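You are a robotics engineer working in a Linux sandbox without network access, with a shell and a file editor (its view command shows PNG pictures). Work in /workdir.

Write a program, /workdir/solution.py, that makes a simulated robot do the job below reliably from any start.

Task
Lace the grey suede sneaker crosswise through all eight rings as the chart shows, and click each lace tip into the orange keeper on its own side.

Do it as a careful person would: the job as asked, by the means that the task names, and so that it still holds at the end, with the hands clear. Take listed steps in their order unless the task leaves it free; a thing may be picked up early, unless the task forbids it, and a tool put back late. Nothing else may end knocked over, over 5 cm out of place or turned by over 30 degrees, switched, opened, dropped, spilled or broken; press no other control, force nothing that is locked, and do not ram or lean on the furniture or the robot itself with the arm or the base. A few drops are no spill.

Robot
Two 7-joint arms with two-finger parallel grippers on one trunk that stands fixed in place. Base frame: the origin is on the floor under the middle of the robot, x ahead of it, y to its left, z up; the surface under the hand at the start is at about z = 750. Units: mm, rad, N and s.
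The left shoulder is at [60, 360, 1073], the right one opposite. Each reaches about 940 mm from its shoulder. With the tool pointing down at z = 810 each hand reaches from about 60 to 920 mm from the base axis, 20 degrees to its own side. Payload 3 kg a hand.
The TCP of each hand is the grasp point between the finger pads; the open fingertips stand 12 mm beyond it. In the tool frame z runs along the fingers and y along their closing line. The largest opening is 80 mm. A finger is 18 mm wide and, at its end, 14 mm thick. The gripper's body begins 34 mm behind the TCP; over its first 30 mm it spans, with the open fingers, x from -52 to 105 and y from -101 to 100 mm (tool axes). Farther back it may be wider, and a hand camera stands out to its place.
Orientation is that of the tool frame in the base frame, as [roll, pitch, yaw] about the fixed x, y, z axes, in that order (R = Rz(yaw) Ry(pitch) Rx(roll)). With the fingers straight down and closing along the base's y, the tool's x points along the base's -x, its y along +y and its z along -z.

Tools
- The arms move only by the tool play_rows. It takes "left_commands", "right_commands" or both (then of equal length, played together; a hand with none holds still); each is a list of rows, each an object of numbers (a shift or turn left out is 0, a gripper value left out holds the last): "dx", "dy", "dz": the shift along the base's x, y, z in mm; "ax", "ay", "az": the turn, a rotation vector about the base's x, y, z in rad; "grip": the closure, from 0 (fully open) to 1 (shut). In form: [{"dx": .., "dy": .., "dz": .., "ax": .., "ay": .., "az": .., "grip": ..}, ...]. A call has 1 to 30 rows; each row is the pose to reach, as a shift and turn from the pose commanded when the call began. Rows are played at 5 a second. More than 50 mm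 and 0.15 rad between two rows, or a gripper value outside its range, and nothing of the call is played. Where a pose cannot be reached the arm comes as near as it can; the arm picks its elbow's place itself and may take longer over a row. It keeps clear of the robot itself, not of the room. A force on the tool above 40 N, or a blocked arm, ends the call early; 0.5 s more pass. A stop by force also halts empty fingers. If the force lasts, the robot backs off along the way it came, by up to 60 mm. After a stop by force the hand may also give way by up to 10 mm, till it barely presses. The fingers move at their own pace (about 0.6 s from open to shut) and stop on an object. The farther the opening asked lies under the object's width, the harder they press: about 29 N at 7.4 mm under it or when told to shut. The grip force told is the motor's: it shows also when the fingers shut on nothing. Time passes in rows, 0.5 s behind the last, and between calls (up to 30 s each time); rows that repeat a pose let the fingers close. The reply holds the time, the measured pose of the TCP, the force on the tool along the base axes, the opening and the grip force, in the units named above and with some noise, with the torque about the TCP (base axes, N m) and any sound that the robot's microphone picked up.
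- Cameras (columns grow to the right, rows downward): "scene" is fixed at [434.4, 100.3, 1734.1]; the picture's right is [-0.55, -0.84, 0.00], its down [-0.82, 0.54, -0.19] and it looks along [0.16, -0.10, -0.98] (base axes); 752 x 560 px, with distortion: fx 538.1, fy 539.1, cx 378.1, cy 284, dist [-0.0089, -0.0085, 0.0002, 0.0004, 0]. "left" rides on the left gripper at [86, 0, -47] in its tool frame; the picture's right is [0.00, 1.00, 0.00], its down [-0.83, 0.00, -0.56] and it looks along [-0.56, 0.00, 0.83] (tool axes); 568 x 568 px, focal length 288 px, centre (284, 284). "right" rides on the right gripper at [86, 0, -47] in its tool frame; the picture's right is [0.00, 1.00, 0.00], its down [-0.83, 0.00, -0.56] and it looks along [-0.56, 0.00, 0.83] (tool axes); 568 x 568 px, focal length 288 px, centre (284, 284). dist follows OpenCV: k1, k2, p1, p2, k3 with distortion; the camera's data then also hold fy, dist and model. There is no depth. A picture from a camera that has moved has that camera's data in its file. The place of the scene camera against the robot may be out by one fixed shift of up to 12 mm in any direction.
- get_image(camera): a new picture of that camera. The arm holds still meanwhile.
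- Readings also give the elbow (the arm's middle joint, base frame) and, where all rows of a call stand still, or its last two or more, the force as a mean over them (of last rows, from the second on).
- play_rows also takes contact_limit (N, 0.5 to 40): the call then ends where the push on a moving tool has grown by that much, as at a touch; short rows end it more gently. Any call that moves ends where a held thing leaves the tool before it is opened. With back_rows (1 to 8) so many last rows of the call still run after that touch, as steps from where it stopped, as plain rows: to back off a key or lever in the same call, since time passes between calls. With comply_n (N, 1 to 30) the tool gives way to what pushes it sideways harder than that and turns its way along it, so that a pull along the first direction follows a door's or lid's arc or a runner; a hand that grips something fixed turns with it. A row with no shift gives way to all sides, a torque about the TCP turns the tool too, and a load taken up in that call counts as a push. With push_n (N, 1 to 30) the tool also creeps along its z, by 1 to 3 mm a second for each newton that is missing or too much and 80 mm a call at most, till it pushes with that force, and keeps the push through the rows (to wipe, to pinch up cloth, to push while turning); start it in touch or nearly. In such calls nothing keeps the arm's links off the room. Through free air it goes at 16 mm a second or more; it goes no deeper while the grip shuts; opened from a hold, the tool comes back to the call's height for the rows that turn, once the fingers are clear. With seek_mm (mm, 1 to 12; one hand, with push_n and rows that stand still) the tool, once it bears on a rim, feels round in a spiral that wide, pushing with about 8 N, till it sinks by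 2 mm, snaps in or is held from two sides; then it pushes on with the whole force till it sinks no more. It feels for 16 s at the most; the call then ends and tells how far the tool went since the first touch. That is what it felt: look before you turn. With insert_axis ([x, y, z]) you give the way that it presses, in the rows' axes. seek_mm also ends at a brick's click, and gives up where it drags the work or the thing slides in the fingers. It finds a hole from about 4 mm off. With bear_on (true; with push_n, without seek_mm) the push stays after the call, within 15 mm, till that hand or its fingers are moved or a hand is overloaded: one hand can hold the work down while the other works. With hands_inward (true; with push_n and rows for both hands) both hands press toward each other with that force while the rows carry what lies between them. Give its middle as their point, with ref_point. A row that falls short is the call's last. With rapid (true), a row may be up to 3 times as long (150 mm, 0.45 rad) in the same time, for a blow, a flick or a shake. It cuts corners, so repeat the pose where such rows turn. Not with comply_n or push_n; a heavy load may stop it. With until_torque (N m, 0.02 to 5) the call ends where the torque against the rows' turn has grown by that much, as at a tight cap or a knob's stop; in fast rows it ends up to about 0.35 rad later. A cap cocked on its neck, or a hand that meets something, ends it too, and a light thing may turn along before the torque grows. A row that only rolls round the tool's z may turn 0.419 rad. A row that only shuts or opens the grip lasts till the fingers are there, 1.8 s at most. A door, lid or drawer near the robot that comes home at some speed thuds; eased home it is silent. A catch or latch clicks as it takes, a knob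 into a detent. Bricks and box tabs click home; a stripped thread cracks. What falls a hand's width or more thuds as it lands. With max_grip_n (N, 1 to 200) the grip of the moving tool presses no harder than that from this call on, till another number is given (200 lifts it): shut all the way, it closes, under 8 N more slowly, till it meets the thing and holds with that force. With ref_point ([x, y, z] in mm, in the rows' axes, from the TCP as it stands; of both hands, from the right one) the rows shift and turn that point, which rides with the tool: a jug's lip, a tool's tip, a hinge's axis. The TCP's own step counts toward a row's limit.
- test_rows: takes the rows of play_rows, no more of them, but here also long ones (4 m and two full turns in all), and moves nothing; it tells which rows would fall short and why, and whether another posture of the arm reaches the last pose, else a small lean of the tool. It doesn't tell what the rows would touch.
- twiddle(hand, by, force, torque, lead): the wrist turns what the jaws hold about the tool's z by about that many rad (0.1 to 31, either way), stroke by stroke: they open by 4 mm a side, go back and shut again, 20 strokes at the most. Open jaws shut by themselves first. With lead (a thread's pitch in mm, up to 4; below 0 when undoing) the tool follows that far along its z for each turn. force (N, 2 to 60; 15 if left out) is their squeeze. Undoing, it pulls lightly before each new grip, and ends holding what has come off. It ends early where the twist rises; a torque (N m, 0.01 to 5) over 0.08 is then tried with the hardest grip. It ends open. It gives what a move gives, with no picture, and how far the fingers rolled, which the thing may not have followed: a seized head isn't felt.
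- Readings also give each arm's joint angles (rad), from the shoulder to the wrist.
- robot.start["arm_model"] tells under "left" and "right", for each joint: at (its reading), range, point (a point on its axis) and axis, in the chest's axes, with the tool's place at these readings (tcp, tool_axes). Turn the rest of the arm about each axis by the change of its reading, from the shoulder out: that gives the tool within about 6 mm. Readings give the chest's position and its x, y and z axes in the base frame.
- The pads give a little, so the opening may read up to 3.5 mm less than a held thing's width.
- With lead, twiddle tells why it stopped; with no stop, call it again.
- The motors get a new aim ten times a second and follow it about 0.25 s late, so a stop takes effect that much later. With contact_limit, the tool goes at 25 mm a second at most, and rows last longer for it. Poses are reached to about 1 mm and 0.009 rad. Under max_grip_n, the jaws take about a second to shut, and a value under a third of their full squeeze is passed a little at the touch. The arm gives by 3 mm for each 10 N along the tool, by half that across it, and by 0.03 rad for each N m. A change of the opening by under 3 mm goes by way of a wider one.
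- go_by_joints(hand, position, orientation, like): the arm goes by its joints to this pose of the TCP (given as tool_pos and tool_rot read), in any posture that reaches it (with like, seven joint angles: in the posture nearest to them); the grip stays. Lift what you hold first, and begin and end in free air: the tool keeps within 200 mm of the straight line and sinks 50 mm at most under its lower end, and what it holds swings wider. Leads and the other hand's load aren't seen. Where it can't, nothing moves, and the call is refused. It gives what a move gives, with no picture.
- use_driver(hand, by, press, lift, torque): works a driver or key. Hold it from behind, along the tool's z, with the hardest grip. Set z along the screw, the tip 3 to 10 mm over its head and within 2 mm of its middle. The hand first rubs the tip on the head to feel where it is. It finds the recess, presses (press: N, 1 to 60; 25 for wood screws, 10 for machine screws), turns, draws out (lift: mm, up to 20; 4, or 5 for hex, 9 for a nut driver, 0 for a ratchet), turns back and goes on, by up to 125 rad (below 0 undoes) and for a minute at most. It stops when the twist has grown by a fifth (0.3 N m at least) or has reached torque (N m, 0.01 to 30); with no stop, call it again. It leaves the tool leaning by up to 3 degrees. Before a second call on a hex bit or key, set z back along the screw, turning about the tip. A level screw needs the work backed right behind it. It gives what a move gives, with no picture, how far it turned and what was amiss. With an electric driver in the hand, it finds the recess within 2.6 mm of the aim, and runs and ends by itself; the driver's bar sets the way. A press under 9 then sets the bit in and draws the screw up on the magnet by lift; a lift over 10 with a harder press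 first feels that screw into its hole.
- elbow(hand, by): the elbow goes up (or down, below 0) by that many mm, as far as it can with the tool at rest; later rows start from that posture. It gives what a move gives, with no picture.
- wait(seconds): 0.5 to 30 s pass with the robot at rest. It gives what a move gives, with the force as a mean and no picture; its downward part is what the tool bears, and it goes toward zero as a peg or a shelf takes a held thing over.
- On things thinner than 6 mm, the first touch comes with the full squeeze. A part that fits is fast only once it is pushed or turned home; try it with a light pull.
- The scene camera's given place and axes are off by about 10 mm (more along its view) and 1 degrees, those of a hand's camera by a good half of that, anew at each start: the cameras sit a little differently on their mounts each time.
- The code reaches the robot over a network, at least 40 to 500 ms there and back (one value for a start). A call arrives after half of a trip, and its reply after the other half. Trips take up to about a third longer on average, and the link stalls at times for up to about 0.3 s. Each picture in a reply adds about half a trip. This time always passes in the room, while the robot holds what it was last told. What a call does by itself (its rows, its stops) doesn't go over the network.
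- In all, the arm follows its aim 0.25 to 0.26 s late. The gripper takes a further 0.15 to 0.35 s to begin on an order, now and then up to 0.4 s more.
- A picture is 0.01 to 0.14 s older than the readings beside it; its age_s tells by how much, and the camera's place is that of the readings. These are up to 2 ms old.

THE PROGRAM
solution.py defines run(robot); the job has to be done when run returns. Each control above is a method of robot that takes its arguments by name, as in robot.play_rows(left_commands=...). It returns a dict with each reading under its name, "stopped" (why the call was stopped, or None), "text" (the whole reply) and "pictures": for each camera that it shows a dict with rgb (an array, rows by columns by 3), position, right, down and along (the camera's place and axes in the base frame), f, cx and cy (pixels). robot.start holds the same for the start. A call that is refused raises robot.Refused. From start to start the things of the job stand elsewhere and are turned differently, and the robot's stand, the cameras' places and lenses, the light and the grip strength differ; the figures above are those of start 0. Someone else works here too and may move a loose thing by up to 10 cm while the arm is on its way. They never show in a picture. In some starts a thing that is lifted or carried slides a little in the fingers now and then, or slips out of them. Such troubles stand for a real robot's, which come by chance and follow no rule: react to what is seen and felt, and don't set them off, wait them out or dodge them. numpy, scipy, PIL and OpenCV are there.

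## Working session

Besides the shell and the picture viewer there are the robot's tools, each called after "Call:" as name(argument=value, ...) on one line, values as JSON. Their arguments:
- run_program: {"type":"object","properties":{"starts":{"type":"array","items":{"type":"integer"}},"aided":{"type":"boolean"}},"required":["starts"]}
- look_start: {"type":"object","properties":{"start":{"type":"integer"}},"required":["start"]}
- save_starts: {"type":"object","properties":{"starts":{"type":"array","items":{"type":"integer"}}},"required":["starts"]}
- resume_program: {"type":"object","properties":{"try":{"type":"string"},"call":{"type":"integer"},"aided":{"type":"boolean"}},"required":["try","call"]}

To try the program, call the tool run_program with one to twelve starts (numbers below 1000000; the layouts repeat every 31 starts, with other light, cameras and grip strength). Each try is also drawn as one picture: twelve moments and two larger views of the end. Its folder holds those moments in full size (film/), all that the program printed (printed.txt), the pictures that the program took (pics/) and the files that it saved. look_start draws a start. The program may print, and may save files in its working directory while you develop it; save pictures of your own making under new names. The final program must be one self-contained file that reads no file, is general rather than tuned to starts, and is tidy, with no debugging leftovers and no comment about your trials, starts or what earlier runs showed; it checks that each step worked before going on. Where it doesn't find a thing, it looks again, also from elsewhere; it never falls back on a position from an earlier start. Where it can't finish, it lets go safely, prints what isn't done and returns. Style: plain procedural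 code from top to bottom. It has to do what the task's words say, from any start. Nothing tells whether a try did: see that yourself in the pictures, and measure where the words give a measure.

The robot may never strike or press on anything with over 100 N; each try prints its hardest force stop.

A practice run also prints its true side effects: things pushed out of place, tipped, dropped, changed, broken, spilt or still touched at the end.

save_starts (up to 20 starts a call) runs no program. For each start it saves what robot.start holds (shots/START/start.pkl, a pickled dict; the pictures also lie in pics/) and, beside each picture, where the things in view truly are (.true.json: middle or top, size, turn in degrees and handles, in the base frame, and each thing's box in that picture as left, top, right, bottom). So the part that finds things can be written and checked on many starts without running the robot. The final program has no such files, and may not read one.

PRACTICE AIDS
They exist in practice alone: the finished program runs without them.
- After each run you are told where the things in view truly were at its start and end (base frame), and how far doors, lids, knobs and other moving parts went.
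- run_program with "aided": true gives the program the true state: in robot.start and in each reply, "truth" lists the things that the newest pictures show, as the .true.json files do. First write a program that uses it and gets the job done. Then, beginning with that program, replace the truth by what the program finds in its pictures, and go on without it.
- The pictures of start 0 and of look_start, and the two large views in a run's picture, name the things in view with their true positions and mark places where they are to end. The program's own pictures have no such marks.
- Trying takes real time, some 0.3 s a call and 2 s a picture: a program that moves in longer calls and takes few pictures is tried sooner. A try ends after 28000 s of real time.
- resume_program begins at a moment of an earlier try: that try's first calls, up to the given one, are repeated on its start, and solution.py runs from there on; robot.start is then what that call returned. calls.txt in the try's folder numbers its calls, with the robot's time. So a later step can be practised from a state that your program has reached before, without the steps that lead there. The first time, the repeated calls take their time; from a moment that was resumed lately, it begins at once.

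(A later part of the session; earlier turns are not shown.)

```bash
cd /workdir && ls && wc -l p1.py p2.py p3.py && cat p1.py
```

```text
brief.py
dev.py
e1.py
e2.py
e3.py
e4.py
e5.py
kin.py
lib0.py
lib1.py
mk.sh
mont.py
off.py
old
p1.py
p2.py
p3.py
pics
pics.py
runs
shots
solution.py
spy.py
start0
tmp
vis.py
x1.py
x2.py
x3.py
  444 p1.py
  517 p2.py
   90 p3.py
 1051 total
"""Lace the sneaker criss-cross and click both lace tips into the keeper.

One arm does the work. All planning is in the shoe's frame: its origin lies on the table under
the middle of the keeper, with axes toward the heel, to the left of that, and up. Lengths are mm.
"""
import itertools
import re
from types import SimpleNamespace

import cv2
import numpy as np
from scipy import ndimage
from scipy.optimize import least_squares
from scipy.spatial.transform import Rotation

HEEL, LEFT, UP = np.eye(3)
FINGERS_DOWN = np.diag([1.0, -1.0, -1.0])

# The sneaker and its lace.
TABLE_HEIGHT = 750.0
KEEPER = np.array([0.0, 0.0, 125.0])
HOLE_OFFSET, HOLE_DEPTH = 13.0, 10.0
ROWS = np.array([[-126.0, 28.0, 66.0],  # where the lace leaves the toe bar, then the four rings
                 [-103.2, 28.0, 80.7], [-77.1, 28.0, 90.5], [-51.1, 28.0, 99.1], [-25.1, 28.0, 105.4]])
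OUTLINE_ALONG = (-197, -182, -155, -126, -103, -50, -20, 0, 55, 92, 110)
OUTLINE_HALF_WIDTH = (1, 35, 48, 54, 56, 53, 47, 46, 46, 36, 1)
OUTLINE_TOP = (20, 40, 54, 66, 73, 91, 99, 108, 110, 116, 116)
TIP_LENGTH, TIP_RADIUS = 36.0, 2.5
END_LENGTH, ROW_LENGTH = 598.0, 68.0

# The robot.
PAD_HALF, FINGER_END, FINGER_THICKNESS = 9.0, 12.5, 14.0
CAMERA_MOUNT = np.array([86.0, 0.0, -47.0])
FLANGE_BACK, WRIST_OFFSET, WRIST_REACH = 207.0, 88.0, 705.0
TRAVEL_HEIGHT = 165.0
KEEPER_LEAN = 15.0


class Trouble(Exception):
    """A step did not go as planned."""


# ---------------------------------------------------------------- geometry

def unit(vector):
    return np.asarray(vector, float) / np.linalg.norm(vector)


def level(vector):
    return unit([vector[0], vector[1], 1e-9] * np.array([1, 1, 0]) + [1e-9, 0, 0])


def about(axis, degrees):
    return Rotation.from_rotvec(unit(axis) * np.radians(degrees)).as_matrix()


def hand_axes(ahead, fingers=-UP):
    """Tool axes with x along `ahead` and the fingers as nearly along `fingers` as that allows."""
    x = unit(ahead)
    z = unit(fingers - x * np.dot(fingers, x))
    return np.column_stack([x, np.cross(z, x), z])


def row_point(row, side):
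    return ROWS[row] * [1, side, 1]


def hole_point(side):
    return KEEPER + side * HOLE_OFFSET * LEFT


def make_tip(nose, axis):
    axis = unit(axis)
    return SimpleNamespace(nose=nose, axis=axis, middle=nose - TIP_LENGTH / 2 * axis, rear=nose - TIP_LENGTH * axis)


def grid(*ranges):
    return np.array(list(itertools.product(*ranges)), float)


def shoe_height(points):
    along, across = points[..., 0], np.abs(points[..., 1])
    half = np.interp(along, OUTLINE_ALONG, OUTLINE_HALF_WIDTH, left=1e-3, right=1e-3)
    height = np.interp(along, OUTLINE_ALONG, OUTLINE_TOP) * np.clip(1 - (across / half) ** 4, 0, 1) ** 0.4
    for u, v, z in ROWS[1:]:
        height = np.where((abs(along - u) < 9) & (abs(across - v) < 3), z + 9, height)
    return np.where((abs(along) < 10) & (across < 24), KEEPER[2], height)


BODY = np.vstack([grid((-8, 0, 8), range(-100, 101, 5), (-34,)),
                  grid((-18, 18), range(-90, 91, 5), (-34,)),
                  grid((-26, 26), range(-100, 101, 5), (-46,)),
                  grid((-52, -42), range(-20, 21, 5), (-48, -85)),
                  grid((45, 60, 75, 90, 105), range(-20, 21, 5), (-40,)),
                  grid((105,), range(-20, 21, 5), (-75,))])


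def body_is_clear(position, axes, margin=1.0):
    """Whether the hand's body stays off the table, the shoe and the chart behind the heel."""
    points = position + BODY @ axes.T
    near = np.max([shoe_height(points + shift) for shift in (margin * LEFT, -margin * LEFT)], axis=0)
    return bool(np.all(points[:, 2] > near + margin / 2) and np.all(points[:, 0] + 0.6 * abs(points[:, 1]) < 200))


# ---------------------------------------------------------------- moving the arm

def pose(job):
    position = np.array(job.reading[job.hand + "_tool_pos"], float)
    axes = Rotation.from_euler("xyz", job.reading[job.hand + "_tool_rot"]).as_matrix()
    return job.axes.T @ (position - job.origin), job.axes.T @ axes


def shoulder(job):
    return job.axes.T @ (job.shoulder - job.origin)


def lean_and_yaw(job, position, axes):
    """Split an orientation into its lean and its yaw, and tell how far the wrist is from its stops.

    The last joint cannot turn all the way round, so yaw is counted from the middle of its gap.
    """
    lean = np.cross(-UP, axes[:, 2])
    lean *= np.arctan2(np.linalg.norm(lean), -axes[2, 2]) / max(np.linalg.norm(lean), 1e-9)
    ahead = Rotation.from_rotvec(-lean).apply(axes[:, 0])
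    outward = position - shoulder(job)
    gap = np.arctan2(outward[1], outward[0]) + np.radians(-45 if job.hand == "left" else 52)
    turned = (np.arctan2(ahead[1], ahead[0]) - gap) % (2 * np.pi)
    return lean, gap + turned, np.degrees(min(turned, 2 * np.pi - turned))


def wrist_distance(job, position, axes):
    flange = position - FLANGE_BACK * axes[:, 2] - shoulder(job)
    along = flange @ axes[:, 2]
    return np.hypot(along, np.linalg.norm(flange - along * axes[:, 2]) - WRIST_OFFSET)


def in_reach(job, position, axes):
    return wrist_distance(job, position, axes) < WRIST_REACH and lean_and_yaw(job, position, axes)[2] > 20


def brought_in_reach(job, position, axes):
    while wrist_distance(job, position, axes) > WRIST_REACH:
        position = position + 5 * level(shoulder(job) - position)
    return position


def listen(job, reading):
    job.heard += " ".join(re.findall(r"^heard:(.*)", reading["text"], re.MULTILINE))
    return reading


def play(job, rows, **options):
    job.reading = listen(job, job.robot.play_rows(**{job.hand + "_commands": rows}, **options))
    return job.reading["stopped"]


def jaw_width(job):
    return job.reading[job.hand + "_grip_width"]


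def has_tip(job):
    return 2.6 < jaw_width(job) < 6


def set_opening(job, width):
    play(job, [{"grip": 1 - width / 80}])


def plan_path(job, stops, step):
    position, axes = pose(job)
    path = []
    for target, target_axes in stops:
        lean, yaw, _ = lean_and_yaw(job, position, axes)
        target_lean, target_yaw, _ = lean_and_yaw(job, target, target_axes)
        turn = abs(target_yaw - yaw) + np.linalg.norm(target_lean - lean)
        count = int(np.ceil(max(np.linalg.norm(target - position) / step, turn / 0.125, 1)))
        for t in np.arange(1, count + 1) / count:
            tilted = Rotation.from_rotvec(lean + t * (target_lean - lean)).as_matrix()
            turned = about(UP, np.degrees(yaw + t * (target_yaw - yaw)))
            path.append((position + t * (target - position), tilted @ turned @ FINGERS_DOWN))
        position, axes = target, target_axes
    return path + path[-1:]


def travel(job, *stops, step=35.0, opening=None, may_stop=False, **options):
    """Move through the given (position, axes) poses; returns whether a touch ended the move early."""
    path = plan_path(job, stops, step)
    while path:
        position, axes = pose(job)
        rows, reached, last = [], [0], np.zeros(6)
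        while reached[-1] < len(path) and len(rows) < 30:
            target, target_axes = path[reached[-1]]
            row = np.r_[job.axes @ (target - position), job.axes @ Rotation.from_matrix(target_axes @ axes.T).as_rotvec()]
            if rows and np.linalg.norm(row[3:]) > 2.6:
                break
            parts = np.ceil(max(np.linalg.norm((row - last)[:3]) / 48, np.linalg.norm((row - last)[3:]) / 0.145, 1))
            last = last + (row - last) / parts
            rows.append(dict(zip(("dx", "dy", "dz", "ax", "ay", "az"), map(float, last))))
            reached.append(reached[-1] + int(parts == 1))
        if opening is not None:
            rows[0]["grip"], opening = 1 - opening / 80, None
        stopped = play(job, rows, **options) or ""
        if job.held is not None and not has_tip(job):
            raise Trouble("the tip slipped out of the fingers")
        if "left the tool" in stopped:
            played = re.search(r"row (\d+)", stopped)
            path = path[reached[min(int(played.group(1)), len(rows)) if played else 1]:]
        elif stopped and may_stop:
            return True
        elif stopped:
            raise Trouble(f"the arm was stopped: {stopped}")
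        elif np.linalg.norm(pose(job)[0] - position - job.axes.T @ last[:3]) > 25:
            raise Trouble("a pose was out of reach")
        else:
            path = path[reached[-1]:]
    return False


def settle(job, position, axes, point=np.zeros(3), tolerance=0.9):
    """Repeat a pose until the given point of the tool is where it should be."""
    for _ in range(4):
        now, now_axes = pose(job)
        miss = np.linalg.norm(now + now_axes @ point - position - axes @ point)
        if miss < tolerance:
            return
        travel(job, (position, axes))
    if miss > 3:
        raise Trouble("the arm does not reach its pose")


def hop(job, position, axes, opening=None, height=None):
    """Go to a pose by way of a height at which the hand clears the shoe."""
    height = height or job.travel_height
    now, now_axes = pose(job)
    stops = [(position, axes)]
    if position[2] < height:
        stops.insert(0, (brought_in_reach(job, np.r_[position[:2], height], axes), axes))
    if now[2] < height - 10:
        stops.insert(0, (brought_in_reach(job, np.r_[now[:2], height], now_axes), now_axes))
    travel(job, *stops, opening=opening)


# ---------------------------------------------------------------- pictures

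def as_view(job, picture):
    axes = job.axes.T @ np.column_stack([picture["right"], picture["down"], picture["along"]])
    red, green, blue = cv2.GaussianBlur(picture["rgb"].astype(np.float32), (0, 0), 0.6).transpose(2, 0, 1)
    return SimpleNamespace(red=red, green=green, blue=blue, axes=axes,
                           position=job.axes.T @ (np.array(picture["position"], float) - job.origin),
                           focal=np.array([picture["f"], picture.get("fy", picture["f"])], float),
                           centre=np.array([picture["cx"], picture["cy"]], float) - 0.5)


def remounted(view, mount):
    """The view as seen from where the hand camera truly sits: a shift and a turn in its own axes."""
    axes = view.axes @ Rotation.from_rotvec(mount[3:]).as_matrix()
    return SimpleNamespace(**{**vars(view), "position": view.position + view.axes @ mount[:3], "axes": axes})


def look(job):
    return remounted(as_view(job, listen(job, job.robot.get_image(camera=job.hand))["pictures"][job.hand]), job.mount)


def project(view, points):
    seen = (np.asarray(points, float) - view.position) @ view.axes
    return seen[..., :2] / np.maximum(seen[..., 2:], 1e-3) * view.focal + view.centre


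def pixels_per_mm(view, point):
    return view.focal[0] / max((point - view.position) @ view.axes[:, 2], 20.0)


def ray(view, pixel):
    return unit(view.axes @ np.r_[(pixel - view.centre) / view.focal, 1.0])


def at_height(view, pixel, height):
    direction = ray(view, pixel)
    return view.position + direction * (height - view.position[2]) / min(direction[2], -1e-3)


def sample(view, image, points, outside=0.0):
    pixels = project(view, points)
    return ndimage.map_coordinates(image.astype(np.float32), [pixels[..., 1], pixels[..., 0]], order=1, cval=outside)


def orange_mask(view):
    return (view.red > 1.55 * view.green) & (view.red > 2 * view.blue) & (view.green > 0.9 * view.blue) & (view.red > 45)


def table_mask(view):
    return (view.green > 1.08 * view.red + 1) & (view.green > 0.93 * view.blue) & (view.green > 18)


def brass_mask(view):
    return (view.red - view.blue > 0.27 * view.red + 3) & (view.green > 0.68 * view.red) & (view.green < 1.2 * view.red)


# ---------------------------------------------------------------- finding the shoe

def move_frame(job, shift, degrees):
    turn = about(UP, degrees)
    job.origin, job.axes = job.origin + job.axes @ shift, job.axes @ turn
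    for end in job.ends.values():
        end.tip = make_tip(turn.T @ (end.tip.nose - shift), turn.T @ end.tip.axis)


def spot_shoe(view):
    """Rough place and direction of the shoe: an orange block with the shoe's colours around it."""
    orange, table = orange_mask(view), table_mask(view)
    if table.mean() < 0.03:
        return None
    dark = (np.maximum(view.red, view.green) < 0.75 * np.median(view.green[table])) & ~table
    wood = (view.red > 1.1 * view.green) & (view.green > 1.1 * view.blue) & ~orange
    tongue = grid(range(-114, -24, 6), range(-24, 25, 6), (0,))
    tongue[:, 2] = 103 + 0.3 * tongue[:, 0]
    parts = [(dark, tongue), (dark, grid(range(-186, -162, 6), range(-18, 19, 6), (42,))),
             (wood, grid(range(36, 76, 6), range(-10, 11, 5), (75,))),
             (table, grid(range(-194, 107, 15), (-125, -105, 105, 125), (0,))),
             (~table, grid(range(-164, -43, 8), (-44, 44), (25,)))]
    angles = np.arange(-180, 180, 2)
    turns = np.array([about(UP, angle).T for angle in angles])
    count, _, stats, centres = cv2.connectedComponentsWithStats(orange.astype(np.uint8))
    best, best_score = None, 0.68
    for i in range(1, count):
        keeper = at_height(view, centres[i], KEEPER[2] - 4)
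        if 450 < stats[i, 4] / pixels_per_mm(view, keeper) ** 2 < 5000:
            foot = keeper * [1, 1, 0]
            scores = np.mean([sample(view, mask, foot + points @ turns).mean(1) for mask, points in parts], axis=0)
            if scores.max() > best_score:
                best, best_score = (foot, angles[scores.argmax()]), scores.max()
    return best


def keeper_holes(view, wanted=2):
    """Pixels of the keeper's open holes, from right to left, or None."""
    count, labels, stats, centres = cv2.connectedComponentsWithStats(orange_mask(view).astype(np.uint8))
    scale = pixels_per_mm(view, KEEPER)
    redness = view.red - (view.green + view.blue) / 2
    for i in range(1, count):
        if not 400 < stats[i, 4] / scale ** 2 < 6000:
            continue
        if np.linalg.norm(at_height(view, centres[i], KEEPER[2]) - KEEPER) > 130:
            continue
        gaps, gap_count = ndimage.label(ndimage.binary_fill_holes(labels == i) & (labels != i))
        holes = []
        for gap in (gaps == j + 1 for j in range(gap_count)):
            if 15 < gap.sum() / scale ** 2 < 110 and view.red[gap].min() < 0.4 * np.median(view.red[labels == i]):
                near = ndimage.binary_dilation(gap, np.ones((5, 5)))
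                orange = np.median(redness[ndimage.binary_dilation(near, np.ones((3, 3))) & ~near])
                weight = np.clip((0.8 * orange - redness) / (0.6 * orange), 0, 1) * near
                holes.append(np.array(ndimage.center_of_mass(weight)[::-1]))
        holes.sort(key=lambda pixel: at_height(view, pixel, KEEPER[2])[1])
        if len(holes) == wanted:
            span = np.linalg.norm(at_height(view, holes[-1], KEEPER[2]) - at_height(view, holes[0], KEEPER[2]))
            if abs(span - 2 * HOLE_OFFSET * (wanted - 1)) < 5:
                return np.array(holes)
    return None


def view_keeper(job, yaw=0, pitch=0, roll=0, back=130, aside=0, above=230):
    """Look down at the keeper, with the camera on the robot's side of the hand when yaw is 0."""
    upright = hand_axes(about(UP, yaw) @ level(shoulder(job)))
    axes = upright @ about([0, 1, 0], -pitch) @ about([1, 0, 0], roll)
    camera = KEEPER + upright @ [back, aside, -above]
    hop(job, brought_in_reach(job, camera - axes @ CAMERA_MOUNT, axes), axes, opening=80)
    return look(job)


def fit_keeper(sightings, fit_mount):
    """Shift and turn of the keeper (and of the camera on its mount) that explain the holes seen."""
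    def misfit(x):
        holes = KEEPER + x[:3] + np.outer([-HOLE_OFFSET, HOLE_OFFSET], about(UP, x[3]) @ LEFT)
        errors = [(project(remounted(view, x[4:]), holes) - pixels).ravel() for view, pixels in sightings]
        firmness = 0.15 if fit_mount else 1000.0
        return np.r_[np.concatenate(errors), firmness * x[4:7] / 5, firmness * x[7:] / 0.01, firmness * x[2] / 5]
    fit = least_squares(misfit, np.zeros(10), x_scale="jac")
    return fit.x, np.abs(fit.fun[:-7]).max()


def find_shoe(job):
    """Put the frame roughly on the shoe, from the hand camera or else from the scene camera."""
    for back, aside, above in ((150, 0, 260), (200, 120, 330), (200, -120, 330)):
        found = spot_shoe(view_keeper(job, back=back, aside=aside, above=above))
        if found:
            return move_frame(job, *found)
    park(job, job.hand)
    found = spot_shoe(as_view(job, job.robot.get_image(camera="scene")["pictures"]["scene"]))
    if not found:
        raise Trouble("the sneaker is not to be seen")
    return move_frame(job, *found)


def calibrate(job):
    """Measure the keeper's holes from all round: that gives the shoe's frame and the camera's mount."""
    way = 1 if job.hand == "left" else -1
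    stations = [(0, 25, 0, 110, 0, 120), (65 * way, 0, 20 * way, 70, -40 * way, 140), (65 * way, 0, 0, 70, 0, 130),
                (0, 0, 0, 130, 0, 210), (-65 * way, 0, -20 * way, 70, 40 * way, 140), (-65 * way, 0, 0, 70, 0, 130),
                (-110 * way, 0, 0, 70, 0, 140)]
    for _ in range(3):
        job.mount = np.zeros(6)
        find_shoe(job)
        views = [view_keeper(job, *station) for station in stations]
        sightings = [(view, pixels) for view in views if (pixels := keeper_holes(view)) is not None]
        if len(sightings) >= 6:
            fit, worst = fit_keeper(sightings, fit_mount=True)
            if worst < 1.5:
                job.mount = fit[4:]
                return move_frame(job, fit[:3], fit[3])
    raise Trouble("the keeper could not be measured")


def park(job, hand):
    """Draw an arm back beside its shoulder, clear of the table and of the other arm."""
    arm = SimpleNamespace(**{**vars(job), "hand": hand, "shoulder": shoulder_place(job.robot, hand)})
    place = arm.shoulder + [270, 160 if hand == "left" else -160, 80]
    hop(arm, job.axes.T @ (place - job.origin), job.axes.T @ hand_axes([-1, 0, 0]), height=300)
    job.reading = arm.reading


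def shoulder_place(robot, hand):
    chest = np.array(robot.start["chest position"], float)
    return chest + np.array(robot.start["arm_model"][hand]["point"][0]) @ np.array(robot.start["chest axes"])


def begin(robot):
    """Find the shoe in the scene picture, choose the arm for it and draw the other one back."""
    job = SimpleNamespace(robot=robot, reading=robot.start, hand="left", shoulder=shoulder_place(robot, "left"),
                          origin=TABLE_HEIGHT * UP, axes=np.eye(3), mount=np.zeros(6), held=None, ends={},
                          heard="", travel_height=TRAVEL_HEIGHT)
    found = spot_shoe(as_view(job, robot.start["pictures"]["scene"]))
    if not found:
        park(job, "left")
        park(job, "right")
        found = spot_shoe(as_view(job, robot.get_image(camera="scene")["pictures"]["scene"]))
    if not found:
        raise Trouble("the sneaker is not to be seen")
    move_frame(job, *found)
    left, right = (np.linalg.norm((shoulder_place(robot, hand) - job.origin)[:2]) for hand in ("left", "right"))
    job.hand = "left" if left < max(815, right) else "right"
    job.shoulder = shoulder_place(robot, job.hand)
    park(job, "right" if job.hand == "left" else "left")
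    return job
```

```bash
cd /workdir && cat p2.py
```

```text
def follow_shoe(job, view):
    """Put the frame back on the shoe if this view shows that it has shifted; returns by how much."""
    open_sides = [side for side in (-1, 1) if not job.ends[side].clicked]
    pixels = keeper_holes(view, len(open_sides))
    if pixels is None:
        return np.inf
    holes = np.array([at_height(view, pixel, KEEPER[2]) for pixel in pixels])
    shift = np.mean(holes - [hole_point(side) for side in open_sides], axis=0)
    turn = np.arctan2(holes[0, 0] - holes[-1, 0], holes[-1, 1] - holes[0, 1])
    moved = max(np.linalg.norm(shift), np.linalg.norm(shift + turn * ROWS[1, 0] * LEFT))
    print("   shoe", shift, "%.2f" % np.degrees(turn), "%.1f" % moved)
    if moved > 1.0:
        move_frame(job, shift, np.degrees(turn))
    return moved


def measure_shoe(job):
    """Look at the keeper from several sides until the frame is seen to sit on the shoe."""
    for attempt, yaw in enumerate((0, 35, -35, 0, 35, -35, 0, 35)):
        if attempt in (3, 6):
            find_shoe(job)
        if follow_shoe(job, view_keeper(job, yaw, 0, 0, 60, 0, 140)) < 4:
            return
    raise Trouble("the keeper could not be measured")


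# ---------------------------------------------------------------- finding a tip

def brass_marks(view, near):
    """The two end pixels of each slim brass mark that has a tip's size at about that point's distance."""
    scale = pixels_per_mm(view, near)
    mask = brass_mask(view)
    disc = cv2.getStructuringElement(cv2.MORPH_ELLIPSE, (int(5 * scale) | 1,) * 2)
    count, labels, stats, _ = cv2.connectedComponentsWithStats(cv2.morphologyEx(mask.astype(np.uint8), cv2.MORPH_CLOSE, disc))
    marks = []
    for i in np.flatnonzero((stats[:, 4] > 45 * scale ** 2) & (stats[:, 4] < 520 * scale ** 2)):
        pixels = np.argwhere(labels == i)[:, ::-1]
        middle = pixels.mean(0)
        spreads, directions = np.linalg.eigh(np.cov(pixels.T))
        along = (pixels - middle) @ directions[:, 1]
        if 2.6 < np.sqrt(12 * spreads[0]) / scale < 9.5 and 12 < np.ptp(along) / scale < 60:
            marks.append(middle + np.outer([along.min(), along.max()], directions[:, 1]))
    return marks


def crossing(views, pixels):
    """The point nearest to the rays through one pixel of each view, and by how much they miss it."""
    across = [np.eye(3) - np.outer(d, d) for d in map(ray, views, pixels)]
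    point = np.linalg.solve(sum(across), sum(a @ view.position for a, view in zip(across, views)))
    return point, sum(np.linalg.norm(a @ (point - view.position)) for a, view in zip(across, views))


def whiteness_beyond(views, end, outward):
    sideways = unit(np.cross(outward, end - views[0].position))
    points = end + np.array([[a * outward + b * sideways for b in (-2, 0, 2)] for a in (3, 5, 7)])
    return np.mean([np.log(sample(view, np.minimum(view.red, view.blue), points).max(1) + 5) for view in views])


def tips_in(views, near, heading):
    """The tips that both views show; the lace tells a tip's rear from its nose."""
    tips = []
    for first, second in itertools.product(*(brass_marks(view, near) for view in views)):
        for other in (second, second[::-1]):
            (nose, nose_miss), (rear, rear_miss) = (crossing(views, pair) for pair in zip(first, other))
            length = np.linalg.norm(nose - rear)
            if max(nose_miss, rear_miss) > 3.5 or not 19 < length < 42 or not -5 < min(nose[2], rear[2]) < 160:
                continue
            axis = (nose - rear) / length
            if whiteness_beyond(views, nose, axis) - whiteness_beyond(views, rear, -axis) > 0.35 * axis @ heading:
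                nose, rear, axis = rear, nose, -axis
            slant = abs(unit(rear - (views[0].position + views[1].position) / 2) @ axis)
            length -= TIP_RADIUS * slant / max(np.sqrt(1 - slant ** 2), 0.5)
            tip = make_tip(nose - np.clip(length - TIP_LENGTH, -2, 2) / 2 * axis, axis)
            tip.views, tip.length = views, length
            tips.append(tip)
    return tips


def tips_near(job, place, heading, ahead=None):
    """Take two pictures side by side over a place and return the tips there, the nearest first."""
    ahead = level(heading if ahead is None else ahead)
    centre = np.r_[place[:2], max(100.0, place[2] + 48)]
    for turn in (0, 30, -30, 180):
        axes = hand_axes(about(UP, turn) @ ahead)
        if lean_and_yaw(job, centre, axes)[2] > 20:
            break
    views = []
    for aside in (-30, 30):
        position = brought_in_reach(job, centre + axes @ [-25, aside, 0], axes)
        position[2] = max(position[2], shoe_height(position + grid(range(-28, 29, 2), range(-28, 29, 2), (0,))).max() + 24)
        if views or np.linalg.norm((position - pose(job)[0])[:2]) < 70 and pose(job)[1][:, 0] @ axes[:, 0] > 0.8:
            now, now_axes = pose(job)
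            travel(job, (np.r_[now[:2], max(now[2], position[2])], now_axes), (position, axes))
        else:
            hop(job, position, axes, opening=30)
        views.append(look(job))
    return sorted(tips_in(views, place, heading), key=lambda tip: np.linalg.norm(tip.middle - place))


def search_tips(job):
    """Survey the shoe and the table round it; yields the place and direction of each brass mark."""
    axes = hand_axes(level(shoulder(job)))
    for along, across in ((-90, 0), (-90, -170), (-90, 170), (-250, 0), (20, -110), (20, 110)):
        hop(job, brought_in_reach(job, np.array([along, across, 290.0]), axes), axes, opening=80)
        view = look(job)
        found = []
        for mark in brass_marks(view, view.position * [1, 1, 0] + [0, 0, 30] - 100 * axes[:, 0]):
            heights = np.arange(130.0, 0.0, -2.0)
            line = np.array([at_height(view, mark.mean(0), height) for height in heights])
            height = heights[np.argmax(heights <= shoe_height(line) + 3)]
            first, second = (at_height(view, pixel, height) for pixel in mark)
            if np.linalg.norm(first + second) / 2 < END_LENGTH and np.linalg.norm(first - second) < 60:
                found.append(((first + second) / 2, unit(second - first)))
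        yield found


def own_tip(job, end, tips):
    """Of the tips seen, the one that belongs to this end of the lace."""
    def distance(tip, other):
        return np.linalg.norm(tip.middle - other.middle)

    other = job.ends[-end.home]
    nearest = min(tips, key=lambda tip: distance(tip, other.tip), default=None)
    if nearest and distance(nearest, other.tip) < min(70, distance(nearest, end.tip)):
        other.tip = nearest
        tips = [tip for tip in tips if distance(tip, nearest) > 6]
    around = grid(range(-30, 31, 10), range(-30, 31, 10), (0,))
    tips = [tip for tip in tips if tip.middle[2] < shoe_height(tip.middle + around).max() + 30
            and np.linalg.norm(tip.rear - row_point(end.rings, end.side)) < free_length(end) + ROW_LENGTH]
    return min(tips, key=lambda tip: distance(tip, end.tip), default=None)


def find_tip(job, end):
    """Look for this end's tip where it was left, and everywhere else if it is not there."""
    tip = own_tip(job, end, tips_near(job, end.tip.middle, end.tip.axis))
    if tip and np.linalg.norm(tip.middle - end.tip.middle) > 30:
        tip = own_tip(job, end, tips_near(job, tip.middle, tip.axis)) or tip
    if not tip:
        measure_shoe(job)
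        for found in search_tips(job):
            for place, direction in sorted(found, key=lambda mark: np.linalg.norm(mark[0] - end.tip.middle))[:4]:
                outward = direction * np.sign(direction[1] * place[1] + 1e-9)
                tip = tip or own_tip(job, end, tips_near(job, place, np.zeros(3), outward))
            if tip:
                break
    if not tip:
        raise Trouble("a lace tip is not to be seen")
    end.tip = tip
    return tip


def lies_on_table(tip):
    return max(tip.nose[2], tip.rear[2]) < 5.5 and tip.length > 31


def lies_in_ring(tip, row, side):
    ring = row_point(row, side)
    if side * tip.axis[1] < 0.4:
        return False
    out = (tip.nose[1] - ring[1]) / tip.axis[1]
    return 8 < out < TIP_LENGTH + 4 and np.linalg.norm(tip.nose - out * tip.axis - ring) < 6.5


# ---------------------------------------------------------------- taking and laying down a tip

def finger_points(opening):
    across = np.r_[opening / 2:opening / 2 + FINGER_THICKNESS + 1:2]
    return grid(range(-9, 10, 3), np.r_[-across, across], (FINGER_END,))


def blocked_share(tip, position, axes, opening):
    """How much of the table under and between the fingers is covered by anything but this tip."""
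    points = position + grid(range(-10, 11, 2), np.arange(-15 - opening / 2, 15.1 + opening / 2), (FINGER_END,)) @ axes.T
    points[:, 2] = 2
    beside = abs((points - tip.rear) @ np.cross(UP, level(tip.axis)))
    points = points[beside > 5.5 + 0.3 * np.maximum((tip.rear - points) @ tip.axis, 0)]
    return 1 - np.mean(np.max([sample(view, table_mask(view), points) for view in tip.views], axis=0))


def rear_grasp_pose(tip, upright, yaw=0):
    """For threading, the nose points toward the camera; to be stood upright, away from it."""
    heading = about(UP, yaw) @ level(tip.axis)
    if upright:
        axes = hand_axes(-heading) @ about([0, 1, 0], -KEEPER_LEAN)
        touch, corner = tip.rear - 1.0 * tip.axis, [PAD_HALF, 0, FINGER_END]
    else:
        axes = hand_axes(heading)
        touch, corner = tip.rear + 3.0 * tip.axis, [0, 0, FINGER_END]
    return np.r_[touch[:2], 0.6] - axes @ corner, axes


def plan_rear_grasp(job, tip, upright):
    if not lies_on_table(tip):
        return None
    for yaw in (0, 10, -10, 18, -18, 24, -24, 30, -30) if not upright else (0, 8, -8):
        position, axes = rear_grasp_pose(tip, upright, yaw)
        opening = 13 + abs(yaw) / 3
        if in_reach(job, position, axes) and body_is_clear(position, axes) and blocked_share(tip, position, axes, opening) < 0.02:
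            return position, axes, opening
    return None


def plan_any_grasp(job, tip):
    """The grasp with most room for the fingers, wherever and however the tip lies."""
    best, least = None, np.inf
    for from_nose, yaw, roll in itertools.product((5, 12, 18, 25, 32), range(-180, 180, 15), (0, -15, 15)):
        slope = np.clip(np.degrees(np.arcsin(tip.axis[2])) * np.cos(np.radians(yaw)), -20, 20)
        axes = hand_axes(about(UP, yaw) @ level(tip.axis)) @ about([0, 1, 0], slope) @ about([1, 0, 0], roll)
        askew = abs(axes[:, 1] @ tip.axis)
        if askew > 0.55:
            continue
        opening = 12 + 20 * askew
        position = tip.nose - from_nose * tip.axis - 6.5 * axes[:, 2]
        fingers = position + finger_points(opening) @ axes.T
        sunk = max(np.max(shoe_height(fingers) - fingers[:, 2]), 0)
        cost = sunk + 6 * askew + abs(roll) / 15 + from_nose / 30 + abs(yaw) / 120
        if cost < least and in_reach(job, position, axes) and body_is_clear(position + sunk * UP, axes, margin=3):
            cost += 60 * blocked_share(tip, position, axes, opening) * (tip.middle[2] < 8)
            if cost < least:
                position[2] += max(-1.0 - fingers[:, 2].min(), 0)
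                best, least = (position, axes, opening), cost
    if best is None:
        raise Trouble("a lace tip lies where the hand cannot take it")
    return best


def grip_tip(job, tip, position, axes, opening, short=1.5):
    """Come down on a tip, close the fingers and note how it sits in them.

    A touch may stop the fingers `short` of the planned place and no more.
    """
    above = position - 14 * axes[:, 2]
    now, now_axes = pose(job)
    near = np.linalg.norm((now - position)[:2]) < 75 and now_axes[:, 0] @ axes[:, 0] > 0.7
    hop(job, above, axes, opening=opening, height=max(above[2] + 15, now[2]) if near else None)
    settle(job, above, axes, tolerance=1.2)
    for _ in range(4):
        touched = travel(job, (position, axes), step=2, contact_limit=3.5, may_stop=True)
        if touched or -0.8 < pose(job)[0][2] - position[2] < 0.6:
            break
    if pose(job)[0][2] > position[2] + short:
        raise Trouble("something is in the way of the fingers")
    play(job, [{"grip": 1.0}], max_grip_n=7)
    play(job, [{"grip": 1.0}] * 2, max_grip_n=200)
    position, axes = pose(job)
    if not has_tip(job):
        raise Trouble("the fingers missed the tip")
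    nose, axis = axes.T @ (tip.nose - position), axes.T @ tip.axis
    from_nose = np.clip((nose - [0, 0, 9]) @ axis, 0, TIP_LENGTH)
    in_jaws = unit(axis * [1, 0, 1])
    job.held = make_tip((nose - from_nose * axis) * [1, 0, 1] + from_nose * in_jaws, in_jaws)


def holding(job, nose, axes):
    """The pose that puts the held tip's nose at a point."""
    return nose - axes @ job.held.nose, axes


def release(job, end, opening):
    position, axes = pose(job)
    end.tip = make_tip(position + axes @ job.held.nose, axes @ job.held.axis)
    job.held = None
    set_opening(job, opening)


def free_spot(job, ring, distance, upright=False, backward=False):
    """Look over the table beside a ring and choose where a tip can be laid and taken again."""
    side = np.sign(ring[1])
    axes = hand_axes(about(UP, -20 * side * (job.hand == "right")) @ (side * LEFT))
    place = np.array([-75.0, side * (70 + 0.6 * distance), 200 + 0.25 * distance])
    hop(job, brought_in_reach(job, place, axes), axes)
    view = look(job)
    along, across = np.arange(-340, 161, 2), side * np.arange(0, 421, 2)
    free = sample(view, table_mask(view), grid(along, across, (2,))).reshape(len(along), len(across)) > 0.5
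    room = 2 * ndimage.distance_transform_edt(np.pad(free, 1))[1:-1, 1:-1]

    def lack_of_room(point, needed):
        return max(needed - room[int((point[0] + 340) / 2), int(abs(point[1]) / 2)], 0) ** 2 / 10

    choices = []
    for away, bearing, bend in grid(range(90, int(max(distance, 200)) + 1, 10), range(-54, 31, 6), range(-30, 31, 15)):
        rear = ring * [1, 1, 0] + away * about(UP, -side * bearing) @ (side * LEFT) + TIP_RADIUS * UP
        heading = about(UP, -side * (bearing + bend)) @ (side * LEFT)
        tip = make_tip(rear + TIP_LENGTH * heading, heading)
        cost = lack_of_room(tip.rear, 34) + lack_of_room(tip.nose, 24)
        choices.append((cost + (abs(away - distance) / 30) ** 1.5 + abs(bearing) / 25 + (bend / 20) ** 2, tip))
    for _, tip in sorted(choices, key=lambda choice: choice[0]):
        axes = hand_axes(-tip.axis if backward else tip.axis)
        poses = [(tip.nose + 10 * UP, axes), (tip.rear + 10 * UP, axes), rear_grasp_pose(tip, upright)]
        if all(in_reach(job, p + 10 * level(p - shoulder(job)), a) and body_is_clear(p, a, margin=12) for p, a in poses):
            return tip
    raise Trouble("there is no free place on the table")


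def lay_down(job, end, spot, run_in=0.0):
    """Carry the held tip to a spot on the table, trailing the lace straight behind it, and let go."""
    axes = hand_axes(spot.axis * np.sign(job.held.axis[0] + 0.05))
    position, _ = holding(job, spot.nose, axes)
    position[2] = max(FINGER_END, job.held.nose[2] + TIP_RADIUS, job.held.rear[2] + TIP_RADIUS) + 1.0
    run_in = np.clip(abs(position[1]) - 125, 0, run_in) + 6
    low = position + 12 * UP - run_in * spot.axis
    over = np.r_[(low - 15 * spot.axis)[:2], min(pose(job)[0][2] - 10, job.travel_height)]
    travel(job, (brought_in_reach(job, over, axes), axes), (low, axes), (position + 8 * UP - 3 * spot.axis, axes), step=12)
    travel(job, (position, axes), step=3, contact_limit=4, may_stop=True)
    release(job, end, 14)
    travel(job, (position + 30 * UP, axes), step=15)


def shift_tip(job, end, upright):
    """Take a tip from wherever it lies to a free spot on its side of the shoe."""
    position, axes, opening = plan_any_grasp(job, end.tip)
    spot = free_spot(job, row_point(end.rings, end.side), 170, upright, backward=axes[:, 0] @ end.tip.axis < 0)
    grip_tip(job, end.tip, position, axes, opening, short=6)
    travel(job, (brought_in_reach(job, np.r_[position[:2], job.travel_height + 10], axes), axes), step=5, contact_limit=5)
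    lay_down(job, end, spot, run_in=70)


# ---------------------------------------------------------------- lacing

def free_length(end):
    return END_LENGTH - ROW_LENGTH * end.rings


def count_ring(end, change):
    end.rings, end.side, end.entered = end.rings + change, -end.side, False


def draw_out(job, end, upright):
    """Take the nose that sticks out of a ring, draw the tip through its middle and lay it on the table."""
    tip, side = end.tip, -end.side
    ring = row_point(end.rings + 1, side)
    spot = free_spot(job, ring, 105, upright)
    axes = hand_axes(level(tip.axis) + np.clip(tip.axis[2], -0.3, 0.1) * UP, 0.25 * HEEL - UP)
    out = (tip.nose[1] - ring[1]) / tip.axis[1]
    from_nose = min(5.0, out - PAD_HALF - 3.5 - 24 * abs(axes[1, 1]))
    grip_tip(job, tip, tip.nose - from_nose * tip.axis - 7 * axes[:, 2], axes, 13, short=4.5)
    way = unit(side * LEFT + 0.22 * HEEL + 0.08 * UP)
    axes = hand_axes(way, 0.25 * HEEL - UP) @ hand_axes(job.held.axis, UP).T
    out += 2
    for aside, above in ((0.8, 0.5), (3, 2), (-2, 2), (1, -2.5), (0.8, 0.5)):
        centre = ring + aside * HEEL + above * UP
        travel(job, holding(job, centre + (out + 2) * way, axes), step=3)
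        if not travel(job, holding(job, centre + (TIP_LENGTH + 28) * way, axes), step=2.5, contact_limit=2.8, may_stop=True):
            break
        out = TIP_LENGTH - 6
    count_ring(end, 1)
    lay_down(job, end, spot)


def draw_slack(job, end):
    """Lift the held tip until the lace is snug; if it comes out too long, it has missed its last ring."""
    ring = row_point(end.rings, end.side)
    position, axes = pose(job)
    foot = np.array([np.clip(position[0], -90, -40), end.side * 120.0, 0.0])

    def lifted(length, axes):
        return foot + UP * (ring[2] + np.sqrt(length ** 2 - np.sum((foot - ring)[:2] ** 2))) - axes @ job.held.rear, axes

    for lean in range(0, 75, 5):
        top_axes = about(np.cross(level(foot - shoulder(job)), UP), lean) @ axes
        if wrist_distance(job, *lifted(free_length(end) + 30, top_axes)) < WRIST_REACH - 10:
            break
    stops = [(brought_in_reach(job, np.r_[position[:2], 140.0], axes), axes)]
    for _ in range(3):
        if not travel(job, *stops, lifted(free_length(end) - 30, top_axes), step=5, contact_limit=3.5, may_stop=True):
            if not travel(job, lifted(free_length(end) + 30, top_axes), step=2, contact_limit=2.8, may_stop=True):
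                count_ring(end, -1)
            return
        position, axes = pose(job)
        if position[2] > lifted(free_length(end) - 50, top_axes)[0][2]:
            return
        stops = [(np.r_[position[:2], max(position[2] - 50, 140)], axes)]
    if position[2] < 250:
        raise Trouble("the lace is caught")


def check_hold(job, view):
    """Correct the held tip's place in the fingers by where the camera sees its two ends."""
    position, axes = pose(job)
    camera, held = axes.T @ (view.position - position), job.held

    def bearings(tip):
        """Angles, in the plane of the pads, under which the nose's outline and the rear's rim are seen."""
        dome, rim = tip.nose - TIP_RADIUS * tip.axis - camera, tip.rear - TIP_RADIUS * np.cross(tip.axis, LEFT) - camera
        return np.array([np.arctan2(dome[0], dome[2]) + TIP_RADIUS / np.linalg.norm(dome), np.arctan2(rim[0], rim[2])])

    nose_bearing, rear_bearing = bearings(held)
    angles, across = np.arange(nose_bearing + 0.12, rear_bearing - 0.08, -0.002), np.arange(-5, 5.1, 0.25)
    points = np.array([[[camera[0] + (held.middle[2] - camera[2]) * np.tan(angle), y, held.middle[2]] for y in across] for angle in angles])
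    labels, count = ndimage.label(sample(view, brass_mask(view), position + points @ axes.T) > 0.5)
    brass = labels == 1 + np.argmax(np.bincount(labels.ravel(), minlength=2)[1:])
    rows = np.flatnonzero(brass.sum(1) > 5)
    if len(rows) < len(angles) / 3 or rows[0] == 0 or rows[-1] == len(angles) - 1:
        raise Trouble("the tip has slid in the fingers")
    beside = across[np.nonzero(brass[rows[0] + 15:rows[0] + 45])[1]].mean()

    def slid(x):
        axis = about(LEFT, x[2]) @ held.axis
        return make_tip(held.rear + [x[0], 0, x[1]] + TIP_LENGTH * axis, axis)

    fit = least_squares(lambda x: np.r_[(bearings(slid(x)) - angles[rows[[0, -1]]]) / [0.003, 0.005], x / [2.5, 0.7, 3.5]], np.zeros(3))
    tip = slid(fit.x)
    print("hold", fit.x, beside, "cost %.1f" % fit.cost)
    if fit.cost > 6 or not 26 < tip.nose[0] < 40:
        raise Trouble("the tip has slid in the fingers")
    job.held = make_tip(tip.nose + beside * LEFT, tip.axis + beside / TIP_LENGTH * LEFT)


def survey_shoe(job, place, axes):
    """With a tip in hand, look down at the keeper until the frame is seen to sit on the shoe."""
    for nudge in (0, 0, 25, -15):
        travel(job, (brought_in_reach(job, place + nudge * HEEL, axes), axes), step=15)
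        if follow_shoe(job, look(job)) < 5:
            return
    raise Trouble("the keeper is not where it was")


def put_through(job, end):
    """Bring the held tip across the shoe and leave it balanced in the next ring, pushed in from the inside."""
    row, side = end.rings + 1, -end.side
    ring = row_point(row, side)
    gap = (ROWS[row - 1, 0] + ring[0]) / 2
    fingers = (0.45 if row == 4 else 0.3) * HEEL - UP
    straight = hand_axes(side * LEFT + 0.05 * HEEL, fingers)
    aimed = hand_axes(side * LEFT + 0.18 * HEEL, fingers)
    across = hand_axes(straight[:, 0])
    over = np.array([gap + 1, ring[1] - side * 3.5, ring[2] + 18])
    centre = ring - (1.0 if row == 4 else 0.0) * HEEL
    travel(job, (brought_in_reach(job, np.array([gap - 10, -side * 150, 215.0]), across), across), step=20)
    for _ in range(3):
        survey_shoe(job, np.array([max(gap, -85), -side * 60, 205.0]), across)
        travel(job, holding(job, over - 60 * straight[:, 0] + 12 * UP, straight), holding(job, over, straight), step=12)
        check_hold(job, look(job))
        axis = aimed @ job.held.axis
        before = holding(job, centre - 3.8 * axis, aimed)
        travel(job, holding(job, over, straight), step=4)
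        if not travel(job, holding(job, over - 17 * UP, straight), before, step=3, contact_limit=6, may_stop=True):
            settle(job, *before, point=job.held.nose)
            out = min(17.5, job.held.nose[0] - PAD_HALF - 3.5)
            travel(job, holding(job, centre + out * axis, aimed), step=2.5, contact_limit=4, may_stop=True)
            position, axes = pose(job)
            if (position + axes @ job.held.nose - centre) @ axis > 13:
                release(job, end, 9)
                end.entered = True
                return travel(job, (position - 28 * axes[:, 2], axes), step=7)
            travel(job, before, step=4)
        position, axes = pose(job)
        travel(job, (position - 30 * axes[:, 2], axes), step=6)
    raise Trouble("the tip does not go through the ring")


# ---------------------------------------------------------------- the keeper

def keeper_axes(job, side):
    """The hand lying on its side with the tip upright, reaching in from that side if the wrist allows it."""
    way = -1 if job.hand == "right" else -side
    for turn in (62, 55, 48, 42):
        axes = hand_axes(UP, about(UP, way * turn) @ level(-shoulder(job))) @ about([0, 1, 0], -KEEPER_LEAN)
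        if wrist_distance(job, KEEPER + 20 * UP, axes) < WRIST_REACH - 10:
            break
    return axes


def click_in(job, end):
    """Stand the held tip upright and press it into the hole on its side until it clicks."""
    hole, axes = hole_point(end.home), keeper_axes(job, end.home)
    ahead = level(axes[:, 2])
    downward = hand_axes(about(UP, -25 * end.home * (job.hand == "left")) @ ahead)
    travel(job, (brought_in_reach(job, np.array([-45, end.home * 120, 250.0]), downward), downward), step=20)
    survey_shoe(job, np.array([-20, 0, 235.0]) - 50 * downward[:, 0] + 15 * end.home * LEFT, downward)
    travel(job, holding(job, hole + 75 * UP - 30 * ahead, axes), holding(job, hole + 25 * UP, axes), step=12)
    sideways = np.cross(UP, ahead)
    job.heard = ""
    for offset in (0 * ahead, 2.5 * ahead, -2.5 * ahead, 2.5 * sideways, -2.5 * sideways):
        above = holding(job, hole + offset + 5 * UP, axes)
        travel(job, above, step=5)
        settle(job, *above, point=job.held.nose)
        for depth in (HOLE_DEPTH - 3, HOLE_DEPTH + 0.5, HOLE_DEPTH + 2, HOLE_DEPTH + 3.5, HOLE_DEPTH + 5, HOLE_DEPTH + 7):
            touched = travel(job, holding(job, hole + offset - depth * UP, axes), step=1.2, contact_limit=9, may_stop=True)
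            end.clicked = bool(re.search("snap|click", job.heard))
            if end.clicked or touched and depth < HOLE_DEPTH:
                break
        if end.clicked:
            job.heard, job.travel_height = "", TRAVEL_HEIGHT + 65
            release(job, end, 11)
            position, axes = pose(job)
            back = position - 45 * axes[:, 2]
            return travel(job, (back, axes), (back - 30 * ahead + 100 * UP, axes), step=8)
    position, axes = pose(job)
    travel(job, (position + 25 * UP, axes), step=4)
    raise Trouble("the tip does not click into the keeper")


def stands_in_keeper(view, side):
    """Whether metal rises from that hole and turns into white lace at the height of a tip pushed home."""
    top = TIP_LENGTH - HOLE_DEPTH
    sideways = level(np.cross(UP, hole_point(side) - view.position))
    heights = np.arange(0.0, top + 5)
    points = np.array([[hole_point(side) + height * UP + aside * sideways for aside in range(-3, 4)] for height in heights])
    red, blue = sample(view, view.red, points), sample(view, view.blue, points)
    metal = ((blue < 0.6 * red) & (red > 25)).sum(1) >= 3
    lace = ((blue > 0.75 * red) & (blue > 0.75 * np.median(red[heights < 5]))).sum(1) >= 2
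    return metal[heights < top - 9].mean() > 0.75 and lace[heights > top].mean() > 0.7


def check_keeper(job):
    """Look at the keeper from several sides, and take back the click of a tip that is not in it."""
    unseen = [side for side, end in job.ends.items() if end.clicked]
    for yaw in (0, 40, -40, 75, -75):
        if unseen:
            view = view_keeper(job, yaw, 0, 0, 140, 0, 150)
            unseen = [side for side in unseen if not stands_in_keeper(view, side)]
            print("   unseen", unseen)
    for side in unseen:
        job.ends[side].clicked = False
```

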